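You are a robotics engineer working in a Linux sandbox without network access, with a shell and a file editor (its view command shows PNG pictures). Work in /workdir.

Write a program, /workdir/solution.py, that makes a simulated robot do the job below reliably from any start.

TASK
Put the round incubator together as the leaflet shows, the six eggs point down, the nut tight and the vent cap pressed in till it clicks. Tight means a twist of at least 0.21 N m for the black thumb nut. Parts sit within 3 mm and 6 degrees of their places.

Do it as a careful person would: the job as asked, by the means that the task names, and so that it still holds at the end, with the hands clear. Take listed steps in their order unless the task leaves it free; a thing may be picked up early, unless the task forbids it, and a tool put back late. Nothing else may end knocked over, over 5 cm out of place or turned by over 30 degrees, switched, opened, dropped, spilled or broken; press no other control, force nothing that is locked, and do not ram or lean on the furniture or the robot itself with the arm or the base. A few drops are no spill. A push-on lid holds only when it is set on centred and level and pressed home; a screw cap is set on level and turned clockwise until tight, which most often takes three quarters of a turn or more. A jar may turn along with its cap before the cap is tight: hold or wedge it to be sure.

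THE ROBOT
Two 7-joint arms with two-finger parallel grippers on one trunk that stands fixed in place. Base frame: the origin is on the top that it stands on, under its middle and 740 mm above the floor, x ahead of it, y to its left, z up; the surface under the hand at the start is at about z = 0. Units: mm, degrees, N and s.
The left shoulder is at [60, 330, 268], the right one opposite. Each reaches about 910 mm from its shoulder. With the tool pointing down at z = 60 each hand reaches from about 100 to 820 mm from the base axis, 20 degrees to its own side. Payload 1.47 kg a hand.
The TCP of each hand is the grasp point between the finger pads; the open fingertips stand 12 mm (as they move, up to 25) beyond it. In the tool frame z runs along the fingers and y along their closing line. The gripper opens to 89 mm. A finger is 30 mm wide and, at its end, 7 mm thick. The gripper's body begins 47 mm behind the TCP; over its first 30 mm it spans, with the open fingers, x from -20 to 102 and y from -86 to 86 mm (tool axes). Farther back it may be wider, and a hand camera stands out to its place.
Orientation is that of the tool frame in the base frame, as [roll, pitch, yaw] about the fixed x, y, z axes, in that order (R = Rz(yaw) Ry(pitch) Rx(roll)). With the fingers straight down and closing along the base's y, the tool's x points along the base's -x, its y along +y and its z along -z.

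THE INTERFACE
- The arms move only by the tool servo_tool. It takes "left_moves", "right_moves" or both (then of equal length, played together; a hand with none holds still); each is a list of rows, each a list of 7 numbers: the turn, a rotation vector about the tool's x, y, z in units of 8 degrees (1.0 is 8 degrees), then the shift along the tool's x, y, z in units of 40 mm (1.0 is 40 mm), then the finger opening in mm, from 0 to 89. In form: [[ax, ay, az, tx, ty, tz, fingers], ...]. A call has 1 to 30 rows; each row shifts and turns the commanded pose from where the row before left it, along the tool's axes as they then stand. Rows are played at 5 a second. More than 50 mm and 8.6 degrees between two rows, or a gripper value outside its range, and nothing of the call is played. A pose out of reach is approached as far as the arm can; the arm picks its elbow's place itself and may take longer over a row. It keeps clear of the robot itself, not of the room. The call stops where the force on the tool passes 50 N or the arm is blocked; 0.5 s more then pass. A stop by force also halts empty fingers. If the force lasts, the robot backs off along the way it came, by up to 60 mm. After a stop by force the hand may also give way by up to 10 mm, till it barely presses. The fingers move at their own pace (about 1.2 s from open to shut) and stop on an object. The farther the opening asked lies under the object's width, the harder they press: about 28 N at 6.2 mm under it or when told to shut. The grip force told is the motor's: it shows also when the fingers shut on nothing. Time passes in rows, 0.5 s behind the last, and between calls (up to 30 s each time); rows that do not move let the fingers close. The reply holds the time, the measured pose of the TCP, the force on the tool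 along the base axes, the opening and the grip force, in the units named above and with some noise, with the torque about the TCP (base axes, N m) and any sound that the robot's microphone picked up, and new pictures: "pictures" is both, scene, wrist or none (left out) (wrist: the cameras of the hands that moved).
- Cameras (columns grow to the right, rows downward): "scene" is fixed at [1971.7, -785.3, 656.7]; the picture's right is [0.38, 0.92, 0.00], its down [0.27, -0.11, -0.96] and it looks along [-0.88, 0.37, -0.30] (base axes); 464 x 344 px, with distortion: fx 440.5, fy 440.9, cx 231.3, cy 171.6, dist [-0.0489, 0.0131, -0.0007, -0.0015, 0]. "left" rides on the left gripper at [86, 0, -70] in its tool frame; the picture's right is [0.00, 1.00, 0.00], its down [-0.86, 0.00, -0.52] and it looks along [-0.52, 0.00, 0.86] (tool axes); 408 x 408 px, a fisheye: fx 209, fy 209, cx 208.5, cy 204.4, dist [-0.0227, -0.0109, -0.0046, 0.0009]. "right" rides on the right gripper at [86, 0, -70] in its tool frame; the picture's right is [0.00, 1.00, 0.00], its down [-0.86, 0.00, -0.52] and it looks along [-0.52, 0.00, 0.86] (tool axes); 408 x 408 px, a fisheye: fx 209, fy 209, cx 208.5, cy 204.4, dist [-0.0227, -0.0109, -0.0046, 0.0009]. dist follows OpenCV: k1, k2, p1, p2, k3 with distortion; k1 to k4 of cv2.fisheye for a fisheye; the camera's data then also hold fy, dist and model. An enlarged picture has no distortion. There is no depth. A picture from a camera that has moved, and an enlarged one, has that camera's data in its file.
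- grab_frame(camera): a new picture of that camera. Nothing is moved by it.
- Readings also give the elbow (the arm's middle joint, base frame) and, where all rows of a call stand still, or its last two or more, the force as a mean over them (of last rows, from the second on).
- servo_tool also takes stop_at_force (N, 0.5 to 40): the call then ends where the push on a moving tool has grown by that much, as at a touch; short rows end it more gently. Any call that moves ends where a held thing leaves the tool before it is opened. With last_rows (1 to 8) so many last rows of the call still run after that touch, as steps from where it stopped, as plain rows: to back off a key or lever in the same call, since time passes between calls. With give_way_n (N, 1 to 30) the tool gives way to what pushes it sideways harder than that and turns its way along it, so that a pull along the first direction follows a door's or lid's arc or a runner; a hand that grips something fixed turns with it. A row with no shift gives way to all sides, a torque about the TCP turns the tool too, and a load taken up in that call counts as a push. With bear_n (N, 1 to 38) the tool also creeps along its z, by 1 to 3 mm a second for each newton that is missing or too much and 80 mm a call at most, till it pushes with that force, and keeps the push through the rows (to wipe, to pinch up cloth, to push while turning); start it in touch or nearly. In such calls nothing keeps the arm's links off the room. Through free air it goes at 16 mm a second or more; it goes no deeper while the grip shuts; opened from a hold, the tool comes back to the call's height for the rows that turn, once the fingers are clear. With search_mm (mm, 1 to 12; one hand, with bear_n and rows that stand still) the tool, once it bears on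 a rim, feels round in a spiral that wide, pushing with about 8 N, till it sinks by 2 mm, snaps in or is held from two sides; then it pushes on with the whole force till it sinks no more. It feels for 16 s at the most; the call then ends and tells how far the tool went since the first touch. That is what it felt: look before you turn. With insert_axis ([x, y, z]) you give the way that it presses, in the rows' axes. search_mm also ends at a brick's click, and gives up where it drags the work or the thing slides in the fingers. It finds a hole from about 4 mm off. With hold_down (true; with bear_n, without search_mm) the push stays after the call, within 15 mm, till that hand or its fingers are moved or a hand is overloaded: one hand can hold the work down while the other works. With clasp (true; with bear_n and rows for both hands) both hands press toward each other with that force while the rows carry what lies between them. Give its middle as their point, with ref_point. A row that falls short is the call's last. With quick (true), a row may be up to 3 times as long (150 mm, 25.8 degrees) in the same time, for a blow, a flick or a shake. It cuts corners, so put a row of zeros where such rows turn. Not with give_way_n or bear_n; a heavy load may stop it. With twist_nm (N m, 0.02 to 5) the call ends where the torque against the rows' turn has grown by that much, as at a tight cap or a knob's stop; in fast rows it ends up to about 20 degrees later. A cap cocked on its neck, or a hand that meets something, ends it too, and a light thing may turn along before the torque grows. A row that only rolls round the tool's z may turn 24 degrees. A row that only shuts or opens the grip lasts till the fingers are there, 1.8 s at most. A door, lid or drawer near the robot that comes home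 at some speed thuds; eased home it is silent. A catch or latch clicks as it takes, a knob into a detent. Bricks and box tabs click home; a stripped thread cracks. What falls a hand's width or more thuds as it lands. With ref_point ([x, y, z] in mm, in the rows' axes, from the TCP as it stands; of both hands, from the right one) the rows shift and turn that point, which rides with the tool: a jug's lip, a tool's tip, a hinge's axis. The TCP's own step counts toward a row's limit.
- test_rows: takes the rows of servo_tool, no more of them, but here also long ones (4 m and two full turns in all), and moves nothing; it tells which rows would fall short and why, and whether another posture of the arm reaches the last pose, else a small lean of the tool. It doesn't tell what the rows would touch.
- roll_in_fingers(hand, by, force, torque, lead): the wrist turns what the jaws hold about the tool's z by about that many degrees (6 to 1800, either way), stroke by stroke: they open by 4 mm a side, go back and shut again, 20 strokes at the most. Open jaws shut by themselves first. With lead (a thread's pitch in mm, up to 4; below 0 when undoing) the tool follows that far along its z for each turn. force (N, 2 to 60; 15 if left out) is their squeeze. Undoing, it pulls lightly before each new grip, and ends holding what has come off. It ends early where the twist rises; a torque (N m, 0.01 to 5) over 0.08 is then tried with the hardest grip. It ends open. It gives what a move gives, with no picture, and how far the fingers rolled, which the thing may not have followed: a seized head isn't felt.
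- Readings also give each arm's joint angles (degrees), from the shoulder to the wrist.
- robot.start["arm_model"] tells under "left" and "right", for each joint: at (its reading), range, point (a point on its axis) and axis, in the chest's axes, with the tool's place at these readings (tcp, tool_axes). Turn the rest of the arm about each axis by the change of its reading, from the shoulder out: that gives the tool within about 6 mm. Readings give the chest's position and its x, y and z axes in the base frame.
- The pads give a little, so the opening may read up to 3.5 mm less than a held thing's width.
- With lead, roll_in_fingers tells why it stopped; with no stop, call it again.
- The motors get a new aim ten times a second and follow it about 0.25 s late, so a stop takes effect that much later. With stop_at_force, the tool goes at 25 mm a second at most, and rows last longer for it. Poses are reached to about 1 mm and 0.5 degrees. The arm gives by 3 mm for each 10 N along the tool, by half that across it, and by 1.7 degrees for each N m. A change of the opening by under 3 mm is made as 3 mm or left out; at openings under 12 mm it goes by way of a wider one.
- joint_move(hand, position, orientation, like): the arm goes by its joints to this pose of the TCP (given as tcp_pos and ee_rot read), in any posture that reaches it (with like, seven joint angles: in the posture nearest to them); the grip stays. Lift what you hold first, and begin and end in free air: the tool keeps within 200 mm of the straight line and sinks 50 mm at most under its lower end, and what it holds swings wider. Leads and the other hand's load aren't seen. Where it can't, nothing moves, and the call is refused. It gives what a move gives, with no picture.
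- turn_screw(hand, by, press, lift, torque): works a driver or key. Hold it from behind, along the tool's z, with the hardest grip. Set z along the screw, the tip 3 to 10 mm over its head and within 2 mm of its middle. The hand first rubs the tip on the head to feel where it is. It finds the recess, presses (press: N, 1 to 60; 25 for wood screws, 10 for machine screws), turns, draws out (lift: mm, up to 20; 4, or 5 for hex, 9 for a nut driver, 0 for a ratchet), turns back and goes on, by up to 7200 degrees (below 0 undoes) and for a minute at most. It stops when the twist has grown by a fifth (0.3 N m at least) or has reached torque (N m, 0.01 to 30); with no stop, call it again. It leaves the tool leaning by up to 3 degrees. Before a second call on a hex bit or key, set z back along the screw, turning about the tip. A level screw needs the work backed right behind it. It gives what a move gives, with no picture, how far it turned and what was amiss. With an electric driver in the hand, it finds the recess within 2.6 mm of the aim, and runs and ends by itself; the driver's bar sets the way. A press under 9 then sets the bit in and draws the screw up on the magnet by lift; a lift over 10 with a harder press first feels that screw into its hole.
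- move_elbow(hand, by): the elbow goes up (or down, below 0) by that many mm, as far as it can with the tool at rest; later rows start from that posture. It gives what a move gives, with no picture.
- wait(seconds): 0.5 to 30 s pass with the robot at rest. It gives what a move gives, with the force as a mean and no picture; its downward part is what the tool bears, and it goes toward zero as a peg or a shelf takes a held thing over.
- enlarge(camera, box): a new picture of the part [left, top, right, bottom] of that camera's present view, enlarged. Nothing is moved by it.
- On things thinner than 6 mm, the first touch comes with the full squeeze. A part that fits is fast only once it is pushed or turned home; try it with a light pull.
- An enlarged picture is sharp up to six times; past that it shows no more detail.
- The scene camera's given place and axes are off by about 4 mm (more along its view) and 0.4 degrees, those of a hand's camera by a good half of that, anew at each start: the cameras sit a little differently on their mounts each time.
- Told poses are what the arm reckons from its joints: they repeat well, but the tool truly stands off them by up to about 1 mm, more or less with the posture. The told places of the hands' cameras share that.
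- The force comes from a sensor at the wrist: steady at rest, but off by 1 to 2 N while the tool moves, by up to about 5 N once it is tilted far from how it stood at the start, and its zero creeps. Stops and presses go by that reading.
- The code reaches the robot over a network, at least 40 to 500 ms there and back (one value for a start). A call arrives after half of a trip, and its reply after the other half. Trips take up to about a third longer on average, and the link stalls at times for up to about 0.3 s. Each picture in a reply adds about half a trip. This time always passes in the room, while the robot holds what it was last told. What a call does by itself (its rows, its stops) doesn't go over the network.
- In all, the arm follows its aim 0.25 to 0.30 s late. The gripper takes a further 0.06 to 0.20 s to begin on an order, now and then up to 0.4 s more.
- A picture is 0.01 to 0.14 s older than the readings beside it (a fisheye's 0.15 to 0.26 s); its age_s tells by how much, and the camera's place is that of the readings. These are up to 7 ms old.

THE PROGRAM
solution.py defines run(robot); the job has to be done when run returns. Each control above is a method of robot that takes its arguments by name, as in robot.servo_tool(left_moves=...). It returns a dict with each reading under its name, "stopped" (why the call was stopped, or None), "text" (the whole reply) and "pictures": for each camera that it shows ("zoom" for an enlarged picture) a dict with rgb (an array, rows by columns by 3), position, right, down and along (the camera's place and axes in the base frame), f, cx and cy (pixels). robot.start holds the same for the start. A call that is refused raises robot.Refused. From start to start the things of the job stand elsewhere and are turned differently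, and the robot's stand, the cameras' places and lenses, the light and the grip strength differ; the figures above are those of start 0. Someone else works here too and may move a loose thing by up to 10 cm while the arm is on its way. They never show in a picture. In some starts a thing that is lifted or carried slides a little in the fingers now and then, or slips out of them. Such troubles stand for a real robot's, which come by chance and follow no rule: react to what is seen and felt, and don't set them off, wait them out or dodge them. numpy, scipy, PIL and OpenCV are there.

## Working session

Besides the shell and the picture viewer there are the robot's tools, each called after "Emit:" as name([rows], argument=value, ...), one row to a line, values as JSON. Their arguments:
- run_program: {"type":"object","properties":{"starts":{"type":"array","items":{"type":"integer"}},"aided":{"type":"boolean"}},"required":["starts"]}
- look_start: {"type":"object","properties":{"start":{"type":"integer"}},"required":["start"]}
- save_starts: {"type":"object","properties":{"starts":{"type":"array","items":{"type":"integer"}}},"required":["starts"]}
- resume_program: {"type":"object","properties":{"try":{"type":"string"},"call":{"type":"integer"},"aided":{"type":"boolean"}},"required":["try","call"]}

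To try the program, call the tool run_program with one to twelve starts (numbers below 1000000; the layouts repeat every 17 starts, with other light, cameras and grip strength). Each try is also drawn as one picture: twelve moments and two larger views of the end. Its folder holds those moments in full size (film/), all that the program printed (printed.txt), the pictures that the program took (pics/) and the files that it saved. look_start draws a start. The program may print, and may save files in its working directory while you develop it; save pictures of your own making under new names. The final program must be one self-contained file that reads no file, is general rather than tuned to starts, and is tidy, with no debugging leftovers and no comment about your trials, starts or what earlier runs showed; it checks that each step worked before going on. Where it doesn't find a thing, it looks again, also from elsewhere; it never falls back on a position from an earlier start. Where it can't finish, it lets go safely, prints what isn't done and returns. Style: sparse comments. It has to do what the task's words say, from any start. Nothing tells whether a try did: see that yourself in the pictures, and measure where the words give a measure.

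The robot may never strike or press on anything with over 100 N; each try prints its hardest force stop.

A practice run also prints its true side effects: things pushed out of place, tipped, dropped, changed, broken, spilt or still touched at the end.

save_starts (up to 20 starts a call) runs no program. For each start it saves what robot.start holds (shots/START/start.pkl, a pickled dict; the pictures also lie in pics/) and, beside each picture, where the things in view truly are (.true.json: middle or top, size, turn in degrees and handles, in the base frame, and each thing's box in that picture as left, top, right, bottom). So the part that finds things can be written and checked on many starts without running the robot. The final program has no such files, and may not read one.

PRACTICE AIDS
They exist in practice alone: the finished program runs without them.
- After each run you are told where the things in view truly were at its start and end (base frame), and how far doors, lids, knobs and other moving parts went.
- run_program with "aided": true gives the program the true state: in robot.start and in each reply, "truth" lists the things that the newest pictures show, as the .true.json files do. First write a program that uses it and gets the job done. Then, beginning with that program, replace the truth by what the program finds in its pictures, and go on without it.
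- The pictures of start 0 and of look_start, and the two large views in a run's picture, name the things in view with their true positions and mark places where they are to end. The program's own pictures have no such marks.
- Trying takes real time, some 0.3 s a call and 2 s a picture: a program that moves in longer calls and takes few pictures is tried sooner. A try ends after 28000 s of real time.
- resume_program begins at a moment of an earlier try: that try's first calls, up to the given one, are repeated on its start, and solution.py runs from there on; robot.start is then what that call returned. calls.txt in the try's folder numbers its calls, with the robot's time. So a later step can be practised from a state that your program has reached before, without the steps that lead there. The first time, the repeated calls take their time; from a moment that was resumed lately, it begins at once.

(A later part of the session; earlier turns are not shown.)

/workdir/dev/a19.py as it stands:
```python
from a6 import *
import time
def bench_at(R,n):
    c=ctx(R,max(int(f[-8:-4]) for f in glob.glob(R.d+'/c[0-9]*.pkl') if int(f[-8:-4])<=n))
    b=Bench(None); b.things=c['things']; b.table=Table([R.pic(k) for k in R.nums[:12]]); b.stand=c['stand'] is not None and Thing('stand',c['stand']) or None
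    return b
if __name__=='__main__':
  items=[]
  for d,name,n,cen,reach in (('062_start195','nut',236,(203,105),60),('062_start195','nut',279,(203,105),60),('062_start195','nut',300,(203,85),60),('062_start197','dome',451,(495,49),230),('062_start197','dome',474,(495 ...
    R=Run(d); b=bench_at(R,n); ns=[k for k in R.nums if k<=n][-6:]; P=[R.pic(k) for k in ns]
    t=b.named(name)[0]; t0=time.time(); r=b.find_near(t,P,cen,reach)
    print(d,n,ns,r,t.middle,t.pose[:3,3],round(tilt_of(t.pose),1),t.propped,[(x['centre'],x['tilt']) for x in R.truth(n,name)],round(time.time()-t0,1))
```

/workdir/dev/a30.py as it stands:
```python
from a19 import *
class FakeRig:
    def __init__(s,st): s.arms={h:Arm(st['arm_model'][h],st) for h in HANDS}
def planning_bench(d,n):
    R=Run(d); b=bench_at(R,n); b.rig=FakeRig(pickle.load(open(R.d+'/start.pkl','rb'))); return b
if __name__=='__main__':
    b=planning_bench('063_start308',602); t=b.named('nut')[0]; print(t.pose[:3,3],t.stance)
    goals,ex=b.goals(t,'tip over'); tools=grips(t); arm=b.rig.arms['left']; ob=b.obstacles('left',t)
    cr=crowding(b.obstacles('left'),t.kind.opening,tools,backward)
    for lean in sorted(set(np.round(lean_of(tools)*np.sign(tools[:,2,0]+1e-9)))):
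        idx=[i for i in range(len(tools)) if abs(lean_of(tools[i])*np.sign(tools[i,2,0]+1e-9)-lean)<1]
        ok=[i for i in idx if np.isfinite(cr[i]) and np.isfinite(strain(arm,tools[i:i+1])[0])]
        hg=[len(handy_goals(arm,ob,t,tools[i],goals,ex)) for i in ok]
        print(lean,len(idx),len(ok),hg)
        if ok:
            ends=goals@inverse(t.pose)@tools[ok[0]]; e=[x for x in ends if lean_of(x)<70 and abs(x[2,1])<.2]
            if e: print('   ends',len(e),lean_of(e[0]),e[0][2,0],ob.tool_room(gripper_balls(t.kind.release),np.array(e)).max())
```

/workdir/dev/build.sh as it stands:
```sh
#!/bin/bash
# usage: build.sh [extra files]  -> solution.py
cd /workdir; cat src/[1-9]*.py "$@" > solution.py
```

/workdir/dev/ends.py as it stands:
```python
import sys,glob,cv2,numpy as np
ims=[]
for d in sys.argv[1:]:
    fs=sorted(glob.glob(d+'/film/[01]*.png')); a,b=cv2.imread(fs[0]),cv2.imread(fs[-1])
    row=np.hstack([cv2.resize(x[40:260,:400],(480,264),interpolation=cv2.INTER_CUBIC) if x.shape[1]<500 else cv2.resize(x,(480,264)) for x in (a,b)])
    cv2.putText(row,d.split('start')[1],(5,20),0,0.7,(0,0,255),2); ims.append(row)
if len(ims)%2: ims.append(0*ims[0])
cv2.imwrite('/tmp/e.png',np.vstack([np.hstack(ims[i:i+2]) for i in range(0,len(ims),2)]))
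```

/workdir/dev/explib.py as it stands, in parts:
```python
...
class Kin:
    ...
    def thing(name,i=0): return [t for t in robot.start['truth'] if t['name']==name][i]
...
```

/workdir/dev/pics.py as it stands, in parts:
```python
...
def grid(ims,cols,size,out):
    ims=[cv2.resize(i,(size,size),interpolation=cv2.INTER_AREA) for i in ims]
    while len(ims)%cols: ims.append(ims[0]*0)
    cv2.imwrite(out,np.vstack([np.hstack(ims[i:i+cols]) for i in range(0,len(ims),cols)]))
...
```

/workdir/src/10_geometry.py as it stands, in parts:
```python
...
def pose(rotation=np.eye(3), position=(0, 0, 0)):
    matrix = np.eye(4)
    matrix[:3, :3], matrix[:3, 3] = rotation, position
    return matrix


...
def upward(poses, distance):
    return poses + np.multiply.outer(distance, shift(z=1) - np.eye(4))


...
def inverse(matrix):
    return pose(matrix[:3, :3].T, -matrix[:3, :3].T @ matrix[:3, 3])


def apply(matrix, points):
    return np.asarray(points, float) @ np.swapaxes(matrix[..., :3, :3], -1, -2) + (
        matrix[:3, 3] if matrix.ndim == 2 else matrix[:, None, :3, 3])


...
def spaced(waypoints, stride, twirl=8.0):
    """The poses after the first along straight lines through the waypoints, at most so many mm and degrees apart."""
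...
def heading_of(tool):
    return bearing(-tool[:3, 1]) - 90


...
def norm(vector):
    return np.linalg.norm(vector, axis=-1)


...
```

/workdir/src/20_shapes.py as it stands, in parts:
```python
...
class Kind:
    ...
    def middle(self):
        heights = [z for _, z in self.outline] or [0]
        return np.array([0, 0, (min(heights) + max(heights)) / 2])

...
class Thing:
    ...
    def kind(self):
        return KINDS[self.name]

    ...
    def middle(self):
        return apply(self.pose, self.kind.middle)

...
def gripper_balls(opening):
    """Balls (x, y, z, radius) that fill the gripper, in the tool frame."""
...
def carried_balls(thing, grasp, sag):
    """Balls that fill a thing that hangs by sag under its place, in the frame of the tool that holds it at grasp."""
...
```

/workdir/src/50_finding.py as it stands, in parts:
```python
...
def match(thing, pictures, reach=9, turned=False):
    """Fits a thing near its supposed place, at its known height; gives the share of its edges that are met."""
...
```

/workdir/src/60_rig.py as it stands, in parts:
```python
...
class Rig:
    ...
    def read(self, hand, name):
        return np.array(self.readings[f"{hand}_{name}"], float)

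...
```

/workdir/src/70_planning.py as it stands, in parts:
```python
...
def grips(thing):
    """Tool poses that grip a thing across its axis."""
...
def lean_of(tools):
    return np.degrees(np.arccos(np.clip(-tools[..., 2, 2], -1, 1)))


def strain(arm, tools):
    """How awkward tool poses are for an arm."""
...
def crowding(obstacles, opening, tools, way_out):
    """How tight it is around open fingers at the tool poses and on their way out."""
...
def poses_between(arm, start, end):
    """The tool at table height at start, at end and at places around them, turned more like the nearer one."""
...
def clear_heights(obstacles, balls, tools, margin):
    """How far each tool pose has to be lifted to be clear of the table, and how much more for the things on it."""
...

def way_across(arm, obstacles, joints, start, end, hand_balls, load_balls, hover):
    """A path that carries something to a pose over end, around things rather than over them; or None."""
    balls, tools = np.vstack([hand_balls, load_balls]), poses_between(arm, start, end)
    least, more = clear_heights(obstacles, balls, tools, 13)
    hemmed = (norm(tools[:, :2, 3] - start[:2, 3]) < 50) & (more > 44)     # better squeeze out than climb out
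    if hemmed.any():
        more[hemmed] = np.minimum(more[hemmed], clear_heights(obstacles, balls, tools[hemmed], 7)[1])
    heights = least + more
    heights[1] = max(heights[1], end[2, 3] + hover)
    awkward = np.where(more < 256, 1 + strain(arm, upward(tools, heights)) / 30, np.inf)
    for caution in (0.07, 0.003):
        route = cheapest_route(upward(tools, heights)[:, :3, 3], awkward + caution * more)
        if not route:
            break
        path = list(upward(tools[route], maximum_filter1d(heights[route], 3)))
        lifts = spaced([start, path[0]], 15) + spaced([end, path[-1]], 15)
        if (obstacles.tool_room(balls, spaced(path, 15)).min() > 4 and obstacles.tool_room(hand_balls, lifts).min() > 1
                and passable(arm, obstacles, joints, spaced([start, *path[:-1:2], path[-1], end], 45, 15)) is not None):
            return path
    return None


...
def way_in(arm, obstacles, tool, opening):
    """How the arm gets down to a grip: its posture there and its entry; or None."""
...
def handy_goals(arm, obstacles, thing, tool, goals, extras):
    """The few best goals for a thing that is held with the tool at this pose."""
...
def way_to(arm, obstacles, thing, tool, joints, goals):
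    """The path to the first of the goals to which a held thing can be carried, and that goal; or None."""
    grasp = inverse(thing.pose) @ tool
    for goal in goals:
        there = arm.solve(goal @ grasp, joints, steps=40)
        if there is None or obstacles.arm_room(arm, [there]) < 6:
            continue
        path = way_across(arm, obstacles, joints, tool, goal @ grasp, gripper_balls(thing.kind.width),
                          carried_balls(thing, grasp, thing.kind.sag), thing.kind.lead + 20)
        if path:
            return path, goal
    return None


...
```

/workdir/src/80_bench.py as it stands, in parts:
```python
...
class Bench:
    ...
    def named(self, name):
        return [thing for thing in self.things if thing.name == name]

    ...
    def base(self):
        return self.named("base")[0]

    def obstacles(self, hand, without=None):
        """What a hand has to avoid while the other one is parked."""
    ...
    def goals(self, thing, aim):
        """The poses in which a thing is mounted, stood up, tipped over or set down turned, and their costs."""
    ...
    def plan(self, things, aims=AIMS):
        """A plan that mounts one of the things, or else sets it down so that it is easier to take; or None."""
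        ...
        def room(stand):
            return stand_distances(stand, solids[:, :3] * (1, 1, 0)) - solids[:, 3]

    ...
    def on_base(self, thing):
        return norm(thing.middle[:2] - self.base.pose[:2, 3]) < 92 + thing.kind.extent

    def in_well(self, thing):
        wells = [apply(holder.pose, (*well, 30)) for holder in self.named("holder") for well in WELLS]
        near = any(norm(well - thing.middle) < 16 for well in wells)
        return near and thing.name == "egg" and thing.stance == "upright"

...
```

Emit:
resume_program(try="081_start1041", call=357, aided=true)

```text
start 1041: the program ran to its end; ended at 851 s after 6 calls; force stops 0; side effects: ri hatch5 broken; picture: runs/082_start1041/film.png
truly, at the start (base frame, mm): round incubator base middle [430.0, 53.0, 46.0], turned -180.0 degrees; water pot middle [456.0, 252.0, 13.0], turned 32.0 degrees; water pot middle [797.0, 97.0, 13.0], turned -179.0 degrees; water pot middle [871.0, 164.0, 13.0], turned -24.0 degrees; egg carousel middle [657.0, -79.0, 17.0], turned 175.0 degrees; hatching egg middle [429.0, -134.0, 27.0], turned 58.0 degrees; hatching egg middle [215.0, 322.0, 27.0], turned 36.0 degrees; hatching egg middle [129.0, 67.0, 31.0], turned 180.0 degrees; hatching egg middle [378.0, 215.0, 27.0], turned -148.0 degrees; hatching egg middle [356.0, 300.0, 27.0], turned 61.0 degrees; hatching egg middle [55.0, 91.0, 27.0], turned -169.0 degrees; clear dome middle [210.0, -98.0, 48.0], turned -174.0 degrees; black thumb nut middle [659.0, 75.0, 9.0], turned -3.0 degrees; vent cap middle [598.0, 79.0, 13.0], turned -73.0 degrees; leaflet middle [430.0, -319.0, 133.0], turned -180.0 degrees; hatching egg holder middle [195.0, 100.0, 13.0], turned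 180.0 degrees
truly, at the end (base frame, mm): round incubator base middle [430.0, 53.0, 46.0], turned 180.0 degrees; water pot middle [429.0, 96.0, 27.0], turned -29.0 degrees; water pot middle [385.0, 18.0, 27.0], turned 4.0 degrees; egg carousel middle [430.0, 45.0, 59.0], turned -180.0 degrees; hatching egg middle [402.0, -5.0, 73.0], turned 73.0 degrees; hatching egg middle [372.0, 45.0, 73.0], turned -69.0 degrees; hatching egg middle [459.0, -5.0, 73.0], turned -121.0 degrees; hatching egg middle [402.0, 96.0, 73.0], turned -164.0 degrees; hatching egg middle [459.0, 96.0, 73.0], turned 76.0 degrees; hatching egg middle [-1255.0, 10927.0, -60735.0], turned 177.0 degrees; clear dome middle [210.0, -98.0, 48.0], turned -174.0 degrees; black thumb nut middle [430.0, 45.0, 85.0], turned -17.0 degrees; vent cap middle [598.0, 79.0, 13.0], turned -73.0 degrees; hatching egg holder middle [196.0, 99.0, 13.0], turned -180.0 degrees; leaflet middle [430.0, -319.0, 133.0], turned -180.0 degrees
t: 846.9
left_tcp_pos: [163.1, 131.8, 86.0]
left_ee_rot: [179.8, -44.9, -146.2]
left_wrist_force: [1.2, -0.4, -0.3]
left_ft_torque: [0.03, 0.13, -0.07]
left_gripper_width: 35.6
left_grip_force: 0.1
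left_joint angles: [40.5, -16.0, -13.8, 165.5, 40.2, 61.7, -148.0]
left_elbow: [43.8, 359.9, 564.1]
right_tcp_pos: [366.1, -383.4, 399.9]
right_ee_rot: [179.9, 0.2, -9.9]
right_wrist_force: [0.1, 0.0, 0.2]
right_ft_torque: [0.02, 0.01, -0.01]
right_gripper_width: 50.8
right_grip_force: 0.0
right_joint angles: [-9.6, -30.1, -0.2, 116.5, -0.2, 93.8, 0.2]
right_elbow: [-39.9, -312.9, 548.1]
left joints allow a turn about the tool's z of: [30.0, -330.0]
chest position: [0.1, 0.1, 268.2]
chest axes: [[1.0, 0.0, 0.0], [0.0, 1.0, 0.0], [0.0, 0.0, 1.0]]
stopped in row 8 (left hand): the held thing left the tool; the commanded pose is now the measured one
None None [([-201.0, 86.0, 21.0], 89)]
None None [([-1255.0, 10927.0, -60735.0], 80)]
None None [([-1255.0, 10927.0, -60735.0], 80)]
None None [([-1255.0, 10927.0, -60735.0], 80)]
None None [([-1255.0, 10927.0, -60735.0], 80)]
None None [([-1255.0, 10927.0, -60735.0], 80)]
```

```bash
cd /workdir; dev/build.sh; cat > dev/a50.py <<'E'
from a30 import *
b=planning_bench('065_start225',354); t=min(b.named('egg'),key=lambda t:norm(t.middle[:2]-(55,91)))
b.things=[x for x in b.things if not(x.name=='egg' and x is not t and x.seat is None)]
tools=grips(t)
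for hand,arm in b.rig.arms.items():
    st=strain(arm,tools); cr=crowding(b.obstacles(hand),t.opening,tools,backward); ob=b.obstacles(hand,t)
    G={a:b.goals(t,a) for a in ('mount','stand up')}
    for i in np.flatnonzero(np.isfinite(st+cr)):
        tool=tools[i]; ap=way_in(arm,ob,tool,t.opening); s=f"{hand} lean {lean_of(tool)*np.sign(tool[2,0]+1e-9):.0f} head {heading_of(tool):.0f} strain {st[i]:.0f} crowd {cr[i]:.0f} in {bool(ap)}"
        for a,g in G.items():
            h=ap and handy_goals(arm,ob,t,tool,*g); w=h and way_to(arm,ob,t,tool,ap[0],h)
            if w:
                e=apply(np.array(w[0])@inverse(tool)@t.pose,[t.kind.middle])[:,0]; far=norm(e[:,:2]-b.base.pose[:2,3])>165
                s+=f" | {a} n {len(e)} raised {(e[far,2]>55).sum()} top {e[far,2].max():.0f} via {e[len(e)//4,:2].round()} to {e[-1,:2].round()}"
            elif ap: s+=f" | {a} goals {len(h)} no way"
        print(s,flush=True)
E
cd dev; time timeout 300 python a50.py
```

```text
left lean 60 head -195 strain 11 crowd 1 in True | mount goals 0 no way | stand up goals 4 no way
left lean 45 head -180 strain 6 crowd 0 in True | mount goals 0 no way | stand up n 18 raised 12 top 68 via [116. 117.] to [320. 240.]
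left lean 53 head -180 strain 6 crowd 0 in True | mount goals 0 no way | stand up n 21 raised 7 top 68 via [ 86. 162.] to [320. 240.]
left lean 60 head -180 strain 7 crowd 0 in True | mount goals 0 no way | stand up n 18 raised 13 top 68 via [116. 102.] to [320. 240.]
left lean 45 head -165 strain 10 crowd 0 in True | mount goals 0 no way | stand up n 19 raised 14 top 68 via [117. 103.] to [320. 240.]
left lean 53 head -165 strain 6 crowd 0 in True | mount goals 0 no way | stand up n 18 raised 12 top 68 via [117. 103.] to [320. 240.]
left lean 60 head -165 strain 6 crowd 1 in True | mount goals 0 no way | stand up n 18 raised 12 top 68 via [117. 118.] to [320. 240.]
left lean 60 head -150 strain 13 crowd 1 in False
left lean 60 head -30 strain 12 crowd 0 in False
right lean -36 head 15 strain 6 crowd 0 in True | mount n 41 raised 10 top 68 via [206. 175.] to [486.  44.] | stand up n 17 raised 13 top 68 via [116.  76.] to [200. 260.]
right lean 0 head 30 strain 6 crowd 28 in False
right lean 0 head -225 strain 5 crowd 21 in False
right lean -36 head -210 strain 6 crowd 7 in False
right lean -42 head -210 strain 6 crowd 0 in False
right lean 60 head -195 strain 7 crowd 1 in True | mount goals 0 no way | stand up goals 4 no way
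right lean 45 head -180 strain 7 crowd 0 in True | mount goals 0 no way | stand up n 17 raised 13 top 68 via [116. 107.] to [260. 260.]
right lean 53 head -180 strain 8 crowd 0 in True | mount goals 0 no way | stand up n 16 raised 11 top 68 via [117. 108.] to [260. 260.]
right lean 60 head -180 strain 8 crowd 0 in True | mount goals 0 no way | stand up n 15 raised 10 top 68 via [101. 123.] to [260. 260.]
right lean 36 head -165 strain 8 crowd 0 in True | mount n 22 raised 13 top 68 via [131.  71.] to [370.  44.] | stand up n 19 raised 15 top 68 via [116.  92.] to [320. 240.]
right lean 45 head -165 strain 8 crowd 0 in True | mount goals 0 no way | stand up n 17 raised 13 top 68 via [116. 108.] to [260. 260.]
right lean 53 head -165 strain 8 crowd 0 in True | mount goals 0 no way | stand up n 16 raised 11 top 68 via [116. 108.] to [260. 260.]
right lean 60 head -165 strain 9 crowd 1 in True | mount goals 0 no way | stand up n 15 raised 9 top 68 via [101. 108.] to [260. 260.]
right lean 53 head -150 strain 12 crowd 0 in True | mount goals 0 no way | stand up goals 4 no way
right lean 60 head -150 strain 12 crowd 1 in True | mount goals 0 no way | stand up n 15 raised 11 top 68 via [100.  93.] to [260. 260.]
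right lean 0 head -45 strain 9 crowd 21 in False
right lean 53 head -45 strain 16 crowd 0 in False
right lean 60 head -45 strain 17 crowd 0 in False
right lean 36 head -30 strain 10 crowd 7 in False
right lean 45 head -30 strain 11 crowd 0 in False
right lean 53 head -30 strain 12 crowd 0 in False
right lean 60 head -30 strain 13 crowd 0 in False
real	0m37.317s
user	0m30.773s
sys	0m6.647s
```

```bash
cd /workdir/dev; cat > a51.py <<'E'
from a30 import *
b=planning_bench('065_start225',354); t=min(b.named('egg'),key=lambda t:norm(t.middle[:2]-(55,91)))
b.things=[x for x in b.things if not(x.name=='egg' and x is not t and x.seat is None)]
p=b.plan([t]); arm=b.rig.arms[p.hand]; ob=b.obstacles(p.hand,t); start=t.pose@p.grasp; end=p.goal@p.grasp
hb,lb=gripper_balls(t.kind.width),carried_balls(t,p.grasp,6); balls=np.vstack([hb,lb]); tools=poses_between(arm,start,end)
least,more=clear_heights(ob,balls,tools,13); l2,m2=clear_heights(ob,lb,tools,13); st=strain(arm,upward(tools,least+more))
e=apply(tools@inverse(p.grasp),[t.kind.middle])[:,0]
xs=np.unique(tools[2:,0,3].round()); ys=np.unique(tools[2:,1,3].round())
xs=xs[(xs>20)&(xs<340)]; print('    ',' '.join(f'{x:6.0f}' for x in xs))
for y in ys[(ys>40)&(ys<270)][::-1]:
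    row=[]
    for x in xs:
        i=np.flatnonzero((tools[:,0,3].round()==x)&(tools[:,1,3].round()==y))
        row.append('      ' if not len(i) else '     x' if not np.isfinite(st[i[0]]) else f'{more[i[0]]:3.0f}/{m2[i[0]]:2.0f}')
    print(f'{y:4.0f}',' '.join(row))
print(start[:3,3],t.middle)
E
python a51.py; grep -n "import" rp.py | head -3
```

```text
         32     47     62     77     92    107    122    137    152    167    182    197    212    227    242    257    272    287    302    317    332
 269 256/256 256/256 256/256 256/256 256/256 256/256 256/ 0 256/ 0 256/ 0 256/ 0      x      x      x      x      x      x      x   0/ 0   0/ 0   0/ 0   0/ 0
 254 256/256 256/256 256/256 256/256 256/256 256/ 0 256/ 0 256/ 0 256/ 0      x      x      x      x      x      x      x   0/ 0   0/ 0   0/ 0   0/ 0   0/ 0
 239 256/ 0 256/ 0 256/ 0 256/ 0 256/ 0 256/ 0 256/ 0 256/ 0      x      x      x      x      x      x      x      x   0/ 0   0/ 0   0/ 0   0/ 0   0/ 0
 224 256/ 0 256/ 0 256/ 0 256/ 0 256/ 0 256/ 0 256/ 0      x      x      x      x      x      x      x      x   0/ 0   0/ 0   0/ 0   0/ 0   0/ 0   0/ 0
 209 256/ 0 256/ 0 256/ 0 256/ 0      x      x      x      x      x      x      x      x      x      x   0/ 0   0/ 0   0/ 0   0/ 0   0/ 0   0/ 0   0/ 0
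 194      x      x      x      x      x      x      x      x      x      x      x      x      x   0/ 0   0/ 0   2/ 2   0/ 0   0/ 0   0/ 0   0/ 0   0/ 0
 179      x      x      x      x      x      x      x      x      x      x      x      x  20/20  12/12  18/18  22/22  22/22  16/16   0/ 0   0/ 0   0/ 0
 164      x      x      x      x      x      x      x      x      x      x  26/26  26/26  26/26  24/24  26/26  26/26  26/26  26/26  16/16   0/ 0   0/ 0
 149   0/ 0      x      x      x      x      x  26/26  26/26  26/26  26/26  26/26  26/26  26/26  26/26  26/26  26/26  26/26  26/26  22/22   0/ 0  14/ 0
 134   0/ 0   0/ 0   0/ 0   0/ 0  22/22  26/26  26/26  22/22  26/26  26/26  26/26  22/22  26/26  26/26  26/26  24/24  26/26  26/26  24/24  10/ 2  30/30
 119   0/ 0   0/ 0   0/ 0   0/ 0  20/20  26/26  26/26  26/26  26/26  24/24  26/26  26/26  26/26  26/26  26/26  26/26  26/26  26/26  20/20  28/20  48/48
 104  48/ 0  42/ 0   0/ 0   0/ 0   8/ 8  22/22  26/26  26/26  24/24  18/18  24/24  26/26  26/26  20/20  24/24  26/26  26/26  24/24  14/12  34/34  54/54
  89  56/ 0  58/ 0  50/ 0   0/ 0  16/16  26/26  26/26  26/26  26/26  24/24  26/26  26/26  26/26  26/26  26/26  26/26  26/26  26/26  26/22  46/46  56/56
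  74  78/16  74/ 0  82/ 0  74/ 0  22/22  26/26  26/26  24/24  26/26  26/26  26/26  22/22  26/26  26/26  26/26  24/24  24/24  26/26  28/24  50/50  56/56
  59 100/100  98/98 104/104  98/ 0  88/88  62/26  26/26  26/26  26/26  26/26  26/26  26/26  26/26  26/26  26/26  26/26  26/26  26/26  28/28  52/52  62/62
  44 118/118 118/118 118/118 118/ 0 112/112  90/90  26/26  26/26  26/26  22/22  26/26  26/26  26/26  24/24  26/26  26/26  26/26  26/26  30/30  52/52  64/64
[62.41 89.47 45.82] [55.87 89.47 27.48]
2:from pics import *
3:import re,sys
```

```bash
cd /workdir; python - <<'E'
import glob,re,collections
st=collections.defaultdict(lambda:[0,0])
for f in sorted(glob.glob('runs/0[4-7]*/log.txt')):
    L=open(f).read()
    if 'on purpose' in L: continue
    for blk in L.split('PLAN ')[1:]:
        m=re.match(r'(\w+) (\w+) \[([^\]]*)\] tilt ([\d.]+).*lean (\d+)',blk)
        if not m or 'take True' not in blk: continue
        k=(m[1]=='egg', 'steep' if int(m[5])>=33 else 'mid' if int(m[5])>=10 else 'upright')
        st[k][0]+=1; st[k][1]+='left the tool' in blk
for k in sorted(st): print('egg' if k[0] else 'other',k[1],st[k])
E
grep -n "def plan_move" -A32 src/70_planning.py | tail -12; python - <<'E'
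import sys; sys.path.insert(0,'/workdir/dev')
import os; os.chdir('/workdir/dev')
from a30 import *
b=planning_bench('065_start225',354); g=b.table.grid[b.table.inside>0]; print('table',g.min(0),g.max(0))
E
```

```text
other mid [144, 2]
other steep [61, 1]
other upright [264, 3]
egg mid [112, 0]
egg steep [12, 0]
egg upright [251, 5]
263-        way = approach and way_to(arm, obstacles, thing, tool, approach[0], handy)
264-        if way:
265-            return Plan(thing, hand, inverse(thing.pose) @ tool, approach[1], *way, final)
266-    return None
267-
268-
269-def plan_push(bench, thing):
270-    """The handiest way for shut fingers to push a thing along the table to where there is more room; or None."""
271-    radius, balls, choices = thing.kind.radius, gripper_balls(0), []
272-    stances = np.array([shift(z=7) @ pointing_down(heading, lean) @ shift(z=-fingertip(0) - abs(lean) / 4)
273-                        for heading, lean in product(range(0, 360, 90), (0, 20, -20))])
274-    for (hand, arm), angle in product(bench.rig.arms.items(), range(0, 360, 15)):
table [-210. -420.    0.] [1080.  420.    0.]
```

```bash
cd /workdir; for r in 054 062 065 070 073 074 080 081; do echo -n "$r: "; for d in runs/${r}_*; do echo -n "$(grep -c 'left the tool' $d/printed.txt) "; done; echo; done
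python - <<'E'
import glob,re
# which thing was being carried at each loss in the unaided runs: position in the call sequence
for d in sorted(glob.glob('runs/08[01]_*')):
    c=[l.split() for l in open(d+'/calls.txt')]
    rolls=[int(x[0]) for x in c if x[3]=='roll_in_fingers']
    print(d[5:],'nut',rolls[0],rolls[-1],'waits',[int(x[0]) for x in c if x[3]=='wait'],'end',c[-1][0],[l[:28]+l[35:55] for l in open(d+'/printed.txt') if 'incubator' not in l])
E
```

```text
054: 0 0 0 0 0 
062: 1 1 0 1 0 0 
065: 0 0 0 0 0 1 
070: 0 0 0 2 0 0 
073: 0 0 0 0 0 0 
074: 0 1 0 0 0 0 
080: 1 0 1 0 2 0 
081: 0 2 1 0 0 1 
080_start1022 nut 262 272 waits [198, 290] end 506 ['the base is not where it was', 'the right hand did not get t stopped in row 9 (r']
080_start1023 nut 185 195 waits [217] end 433 []
080_start1024 nut 204 214 waits [116, 235, 388] end 462 ['the pot is not where it was d\n', 'the left hand did not get thstopped in row 5 (le', 'an egg has broken\n', 'Not done: replace the broken']
080_start1025 nut 195 205 waits [219] end 520 ['the fingers did not close ong\n']
080_start1026 nut 303 313 waits [128, 158, 336, 566] end 666 ['the pot is not where it was d\n', 'the left hand did not get thstopped in row 7 (le', 'the left hand did not get thstopped in row 11 (l']
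080_start1027 nut 211 221 waits [166, 237] end 489 ['the nut is not where it was d\n']
081_start1028 nut 205 215 waits [230] end 462 []
081_start1029 nut 213 224 waits [104, 241, 347] end 509 ['the right hand did not get t stopped in row 6 (r', 'the right hand did not get t stopped in row 11 (']
081_start1030 nut 255 265 waits [168, 285] end 517 ['the left hand did not get thstopped in row 12 (l']
081_start1031 nut 199 209 waits [223] end 477 []
081_start1032 nut 248 258 waits [181, 273, 552] end 632 ['the carousel is not where itpected\n', 'the cap is not where it was d\n']
081_start1041 nut 200 210 waits [228, 359] end 434 ['the left hand did not get thstopped in row 8 (le', 'an egg has broken\n', 'Not done: replace the broken']
```

```bash
cd /workdir; diff <(sed '/# ---- practice-only logging/,$d' runs/073_start1009/solution.py) solution.py | grep '^[<>]' | grep -v '"""' | cut -c1-150 | head -190
```

```text
>     "overturned dome": Kind("teal", [(24.2, 21), (24.2, 22)], [(15.5, 22, 0, 0)],
>                             [(0, 0, 0, 24, 0, 22, 0), (0, 0, 0, 94.5, 20, 56, 18), (0, 0, 90, 94.5, 47, 95, 0)],
>                             opening=30),
<     side += [(x, y, -53, 8) for x in (-13, 22) for y in (14, 42)] + [(-50, 12, z, 7) for z in (-76, -103)]
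<     middle = [(0, 0, -75, 28), (-40, 0, -90, 17), (0, 0, -150, 44), (88, 0, -72, 22), (58, 0, -100, 12)]
>     side += [(x, y, -53, 8) for x in (-13, 22) for y in (14, 28, 42)] + [(-50, 12, z, 7) for z in (-76, -103)]
>     middle = [(-11, 0, -56, 11), (22, 0, -56, 11),
>               (0, 0, -75, 28), (-40, 0, -90, 17), (0, 0, -150, 44), (88, 0, -72, 22), (58, 0, -100, 12)]
<     core = band(17 * (name == "dome") / step, np.interp(kind.radius, (15, 21, 24), (0.55, 0.8, 1)) * kind.radius / step)
>     core = band(17 * ("dome" in name) / step, np.interp(kind.radius, (15, 21, 24), (0.55, 0.8, 1)) * kind.radius / step)
> HANDOVER = (450, 0, 460)    # where the dome goes from hand to hand
>     if thing.name == "egg" and 8 < tilt_of(frame) < 30:
>         stances.append(between(stances[0], levelled(stances[0]), 0.5))
> def aversion(thing, hand, tools):
>     costs = 0
>     for bad in (tool for tried, tool in thing.refused if tried == hand):
>         likeness = norm((tools - bad)[:, :3, :3].reshape(-1, 9))
>         costs += np.where(likeness < 0.1, np.inf, np.interp(likeness, (0.2, 1), (40, 6)))
>     return costs
> 
> 
>     hemmed = (norm(tools[:, :2, 3] - start[:2, 3]) < 50) & (more > 44)     # better squeeze out than climb out
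>     if hemmed.any():
>         more[hemmed] = np.minimum(more[hemmed], clear_heights(obstacles, balls, tools[hemmed], 7)[1])
<         for bad_hand, bad in thing.refused:
<             likeness = norm((tools - bad)[:, :3, :3].reshape(-1, 9))
<             costs += np.where(likeness < 0.1, np.inf, np.interp(likeness, (0.2, 1), (40, 6))) if bad_hand == hand else 0
>         costs += aversion(thing, hand, tools) + 200 * np.abs(tools[:, :3, 1] @ thing.pose[:3, 2])
> def handing_over(arm, point=(0, 0, 0)):
>     side = np.sign(arm.shoulder[1])
>     return (shift(HANDOVER[0], 240 * side, HIGH) @ pointing_down(-90 * side),
>             shift(*HANDOVER) @ pointing_down(-90 * side, 90) @ shift(*np.negative(point)))
> 
> 
> def plan_holding_out(bench, dome):
>     grasps = np.array([turn(z=angle) @ shift(93, 0, 68 + fingertip(0)) @ pointing_down(heading)
>                        for angle, heading in product(range(0, 360, 15), (-90, 90))])
>     tools, opening, choices = dome.pose @ grasps, dome.kind.opening, []
>     for hand, arm in bench.rig.arms.items():
>         costs = strain(arm, tools) + crowding(bench.obstacles(hand, dome), opening + 20, tools, backward)
>         costs += aversion(dome, hand, tools)
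>         choices += [(costs[i], hand, i) for i in np.flatnonzero(np.isfinite(costs))]
>     for _, hand, index in sorted(choices):
>         arm, obstacles, grasp = bench.rig.arms[hand], bench.obstacles(hand, dome), grasps[index]
>         if approach := way_in(arm, obstacles, tools[index], opening):
>             path = [upward(tools[index], BACK_OFF), approach[1][0], *handing_over(arm, inverse(grasp)[:3, 3])]
>             steps = spaced([upward(tools[index], 10), *path], 30)
>             room = obstacles.tool_room(np.vstack([gripper_balls(0), carried_balls(dome, grasp, 0)]), steps)
>             if room.min() > min(room[0] - 3, 8) and passable(arm, obstacles, approach[0], steps) is not None:
>                 return Plan(dome, hand, grasp, approach[1], path, path[-1] @ inverse(grasp), False)
>     return None
> 
> 
<     def plan(self, things):
>     def plan(self, things, aims=AIMS):
<             goals = self.goals(thing, aim)
>             goals = aim in aims and self.goals(thing, aim)
>                 if not self.named(name):
>                     self.things += self.sightings("overturned dome", views, self.things, 1, least=0.75)
<         self.unchecked = set()      # parts that were seen in their seats from one side only
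>         self.unchecked = set()      # mounted parts that were seen from one side only, or may have been knocked
>         self.unchecked.update(bench.mounted("egg"))
<         views = [view for view in self.side_views.pop(thing, []) if view.eye is rig.eyes[hand]]
<         views.append(self.close_up(hand, thing))
>         earlier = self.side_views.pop(thing, [])
>         views = [view for view in earlier if view.eye is rig.eyes[hand]] + [self.close_up(hand, thing)]
<             self.side_views[thing] = views[:4] * (doubtful or len(views) > 1)
>             if doubtful or len(views) > 1:
>                 self.side_views[thing] = views[:4] + [view for view in earlier if view.eye is not rig.eyes[hand]]
>     def carry_out(self, plan):
>         if self.take(plan):
>             self.deliver(plan)
> 
>     def take_over(self, hand, dome):
>         rig, kind = self.rig, dome.kind
>         ready, grip = handing_over(rig.arms[hand], (0, 0, fingertip(kind.width) - 18))
>         self.parked.discard(hand)
>         rig.opening[hand] = 89
>         rig.go(hand, ready, backward(grip, BACK_OFF))
>         rig.move(hand, grip, stride=5, stop_at_force=3)
>         if differ(rig.tool(hand), grip, 6, 5) or abs(rig.grip(hand, kind.width - kind.squeeze) - kind.width) > 4:
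>             rig.grip(hand, 89)
>             rig.go(hand, backward(grip, BACK_OFF), ready)
>             raise Trouble("the fingers did not close on the dome's knob")
>         self.bench.things.append(dome)
>         self.load, self.held = (hand, dome), inverse(rig.tool(hand)) @ dome.pose
>         self.held[1, 3] -= apply(self.held, kind.middle)[1]
> 
>     def turn_over(self, plan):
>         rig, dome, hand, other = self.rig, plan.thing, plan.hand, HANDS[plan.hand == "left"]
>         grip, slowly = dome.pose @ plan.grasp, {"stride": 20, "twirl": 5}
>         dome.refused.append((hand, grip))
>         self.approach(hand, backward(grip, BACK_OFF), plan.entry, dome.kind.opening, [grip, *plan.path])
>         self.bench.things.remove(dome)
>         self.locate(hand, dome, [self.close_up(hand, dome)])
>         grip = dome.pose @ plan.grasp
>         if not rig.move(hand, grip, stride=5, stop_at_force=3)["stopped"] and 1 < rig.grip(hand, 0) < 9:
>             with self.braced():
>                 rig.go(hand, *plan.path, **slowly)
>                 self.take_over(other, Thing("dome", plan.goal @ shift(z=95) @ turn(x=180)))
>             if not self.load:
>                 rig.move(hand, upward(grip, rig.tool(hand)[2, 3] - grip[2, 3]), **slowly)
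>                 rig.move(hand, grip, stride=5, stop_at_force=3)
>         rig.grip(hand, dome.kind.opening)
>         rig.go(hand, backward(rig.tool(hand), BACK_OFF))
>         if self.load:
>             rig.go(hand, handing_over(rig.arms[hand])[0])
>             self.park(hand)
>             rig.go(other, handing_over(rig.arms[other])[0], **slowly)
> 
>         overturned = bench.named(f"overturned {name}")
<             if self.take(plan):
<                 self.deliver(plan)
>             self.carry_out(plan)
>         elif plan := overturned and plan_holding_out(bench, overturned[0]):
>             self.turn_over(plan)
<     def mount_eggs(self):
<         bench = self.bench
<         if self.mount("egg") and self.unchecked:
<             working = min(HANDS, key=lambda hand: hand in self.parked)
<             pictures = self.views_of(working, bench.mounted("carousel")[0])[1::2]
>     def check_eggs(self):
>         bench, hand = self.bench, min(HANDS, key=lambda hand: hand in self.parked)
>         (carousel,) = bench.mounted("carousel")
>         pictures = self.views_of(hand, carousel)[1::2]
>         if pictures and match(copy(carousel), pictures) > 0.5:
<                 if pictures and match_propped(seen, pictures) > 0.5 and tilt_of(seen.pose) > ASKEW:
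<                     egg.pose, egg.seat = seen.pose, None
<             self.unchecked.clear()
<         return len(bench.mounted("egg")) == bench.counts["egg"]
>                 if match_propped(seen, pictures) < 0.5:
>                     egg.seat, self.missed[egg] = None, hand
>                 elif tilt_of(seen.pose) > ASKEW:
>                     egg.seat, egg.pose = None, seen.pose
>         elif pictures and not self.base_seen:
>             raise Missing(hand, bench.base)
>         self.unchecked.clear()
> 
>     def mount_eggs(self):
>         if self.mount("egg") and self.unchecked:
>             self.check_eggs()
>         return len(self.bench.mounted("egg")) == self.bench.counts["egg"]
> 
>     def mount_dome(self):
>         bench = self.bench
>         for dome in set(bench.named("dome")) - set(bench.mounted("dome")):
>             if plan := self.unchecked and bench.on_base(dome) and bench.plan([dome], AIMS[1:]):
>                 self.carry_out(plan)
>             if plan or not self.mount_eggs():
>                 return False
>         return self.mount("dome")
<                  ("put the dome on", 15, self.mount, "dome"),
>                  ("put the dome on", 25, self.mount_dome),
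< 
< 
```

```bash
cd /workdir; cp -r src src_bak13; cat > dev/a52.py <<'E'
from a30 import *
import os
# how far eggs are carried over other things, away from the base
for d in sys.argv[1:]:
    d=d.rstrip('/').split('/')[-1]; R=Run(d); out=[]; seen=[]; tot=0; t0=time.time()
    for m in re.finditer(r'#(\d+) PLAN (\w+) (\w+) \[([^\]]*)\].*lean (\d+) heading (-?\d+).*(final|relay)',R.log):
        n,name,hand,pos,lean,head,fin=m.groups(); n=int(n); pos=np.array(pos.split(),float)
        if name!='egg' or any(norm(pos-s)<12 for s in seen): continue
        seen.append(pos)
        cs=[int(f[-8:-4]) for f in sorted(glob.glob(R.d+'/c[0-9]*.pkl'))]; nx=min([c for c in cs if c>n],default=None)
        if nx is None: continue
        b=planning_bench(d,nx); t=min(b.named(name),key=lambda t:norm(t.pose[:3,3]-pos))
        if b.on_base(t): continue
        p=b.plan([t])
        if not p: out.append('NONE'); continue
        tools=np.array(spaced([t.pose@p.grasp,*p.path],3)); e=apply(tools@inverse(p.grasp),[t.kind.middle])[:,0]
        step=norm(np.diff(e[:,:2],axis=0)); far=norm(e[1:,:2]-b.base.pose[:2,3])>135
        under=b.obstacles(p.hand,t).room(np.c_[e[1:,:2],np.full(len(step),20),np.full(len(step),15)],table=False)<0
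        x=step[far&under].sum(); tot+=x
        out.append(f"{x:.0f}/{step.sum():.0f}{p.hand[0]}"+('W'*bool(b.in_well(t)))+('' if p.final else 'R')+f"L{lean_of(tools[0]):.0f}"*int(lean_of(tools[0])>5))
    print(d,int(d.split('start')[1])%17,f'TOTAL {tot:.0f} {time.time()-t0:.0f}s',*out,flush=True)
E
cd dev; time (ls -d ../runs/065_start22[2-6] ../runs/073_* ../runs/074_start101* | timeout 400 xargs -P 2 -n 2 python a52.py | sort | tee /tmp/base52.txt)
```

```text
065_start222 1 TOTAL 181 14s 0/148r 40/161lW 0/215l 0/455l 0/407lL24 142/439lL12 0/67lRL28 0/175r
065_start223 2 TOTAL 91 12s 0/152r 91/169lWL5 0/331l 0/498lL12 0/275lL12 0/898lL24
065_start224 3 TOTAL 152 12s 0/119r 0/181l 0/304l 0/454lL12 0/326lL24 152/550lL12
065_start225 4 TOTAL 238 13s 0/136r 0/149l 0/305l 102/503lWL10 0/342lL24 136/323lRL45 0/404l
065_start226 5 TOTAL 92 12s 0/90r 39/171lWL7 0/232l 0/377l 53/407lL12 0/463lL24
073_start1009 6 TOTAL 131 11s 0/115r 39/163lW 0/292l 92/632lW 0/259lL12 0/407rL24
073_start1010 7 TOTAL 324 14s 0/186r 0/167l 0/252l 111/569lW 0/355lL24 213/316lL24 0/91lRL24 0/489l
073_start1011 8 TOTAL 202 11s 0/120r 0/181r 0/426r 2/396r 0/727r 200/521rL24
073_start1012 9 TOTAL 0 9s 0/121r 0/188r 0/378r 0/319r 0/496r 0/404rL24
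073_start1013 10 TOTAL 39 11s 39/175lW 0/143r 0/210l 0/238l 0/289lL12 0/465lL24
073_start1014 11 TOTAL 192 13s 0/102l 36/151lWL10 0/368lL12 155/259lW 0/350lL24 0/247lRL36 0/524l
074_start1015 12 TOTAL 166 14s 0/133l 0/154r 0/343r 0/212l 166/280lWL6 0/62lRL6 0/23lRL24 0/549l
074_start1016 13 TOTAL 122 12s 73/190lWL8 0/263l 0/261l 39/400l 0/317lL12 10/835lL12
074_start1017 14 TOTAL 171 16s 39/164lW 0/367l 0/369lL12 132/410lWL13 0/405lL12 0/179lRL42 0/717lL24
074_start1018 15 TOTAL 184 11s 0/120l 0/245l 96/358lWL8 0/383lL24 88/230lWL11 0/731lL24
074_start1019 16 TOTAL 190 17s 0/107r 0/301r 0/194rL12 0/347r 0/424r 190/497r
real	1m49.621s
user	3m5.524s
sys	0m18.576s
```

```bash
cd /workdir; grep -n "way_across(" src/*.py; python - <<'E'
p='src/70_planning.py'; s=open(p).read()
s=s.replace("def way_across(arm, obstacles, joints, start, end, hand_balls, load_balls, hover):","def way_across(arm, obstacles, joints, start, end, hand_balls, load_balls, hover, fragile):")
s=s.replace("    for caution in (0.07, 0.003):\n","    for caution in (0.3, 0.07, 0.003)[not fragile:]:\n")
s=s.replace("thing.kind.sag), thing.kind.lead + 20)","thing.kind.sag), thing.kind.lead + 20, thing.name == \"egg\")")
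open(p,'w').write(s)
E
cd dev; time (ls -d ../runs/065_start22[2-6] ../runs/073_* ../runs/074_start101* | timeout 400 xargs -P 2 -n 2 python a52.py | sort | tee /tmp/v1.txt)
```

```text
src/70_planning.py:144:def way_across(arm, obstacles, joints, start, end, hand_balls, load_balls, hover):
src/70_planning.py:235:        path = way_across(arm, obstacles, joints, tool, goal @ grasp, gripper_balls(thing.kind.width),
065_start222 1 TOTAL 120 14s 0/176r 38/173lW 0/294l 0/516l 0/419lL24 82/1055lL12 0/67lRL28 0/184r
065_start223 2 TOTAL 91 12s 0/207r 91/169lWL5 0/331l 0/575lL12 0/283lL12 0/966lL24
065_start224 3 TOTAL 152 12s 0/119r 0/194l 0/304l 0/531lL12 0/326lL24 152/550lL12
065_start225 4 TOTAL 233 13s 0/182r 0/149l 0/320l 102/503lWL10 0/354lL24 131/323lRL45 0/404l
065_start226 5 TOTAL 92 11s 0/96r 39/171lWL7 0/232l 0/476l 53/419lL12 0/463lL24
073_start1009 6 TOTAL 131 10s 0/167r 39/163lW 0/292l 92/709lW 0/259lL12 0/725rL24
073_start1010 7 TOTAL 324 13s 0/240r 0/167l 0/303l 111/653lW 0/368lL24 213/316lL24 0/91lRL24 0/565l
073_start1011 8 TOTAL 200 10s 0/120r 0/181r 0/426r 0/963r 0/782r 200/521rL24
073_start1012 9 TOTAL 0 9s 0/121r 0/197r 0/378r 0/396r 0/496r 0/404rL24
073_start1013 10 TOTAL 39 9s 39/175lW 0/182r 0/275l 0/238l 0/297lL12 0/465lL24
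073_start1014 11 TOTAL 179 12s 0/102l 36/151lWL10 0/438lL12 142/296lW 0/419lL24 0/247lRL36 0/533l
074_start1015 12 TOTAL 116 12s 0/190l 0/154r 0/409r 0/307l 116/457lWL6 0/62lRL6 0/23lRL24 0/625l
074_start1016 13 TOTAL 86 10s 76/190lWL8 0/275l 0/338l 0/814l 0/317lL12 10/835lL12
074_start1017 14 TOTAL 95 14s 39/164lW 0/445l 0/369lL12 56/608lWL13 0/414lL12 0/179lRL42 0/717lL24
074_start1018 15 TOTAL 184 10s 0/152l 0/257l 96/358lWL8 0/417lL24 88/230lWL11 0/786lL24
074_start1019 16 TOTAL 119 10s 0/113r 41/386r 0/194rL12 13/783r 0/424r 65/1100r
real	1m35.518s
user	2m48.591s
sys	0m14.804s
```

```bash
cd /workdir; cp src_bak13/*.py src/; dev/build.sh; cmp solution.py final_candidate_081.py && echo same; python dev/ends.py runs/081_start10{28,29,30,31,32}
```

```text
same
```

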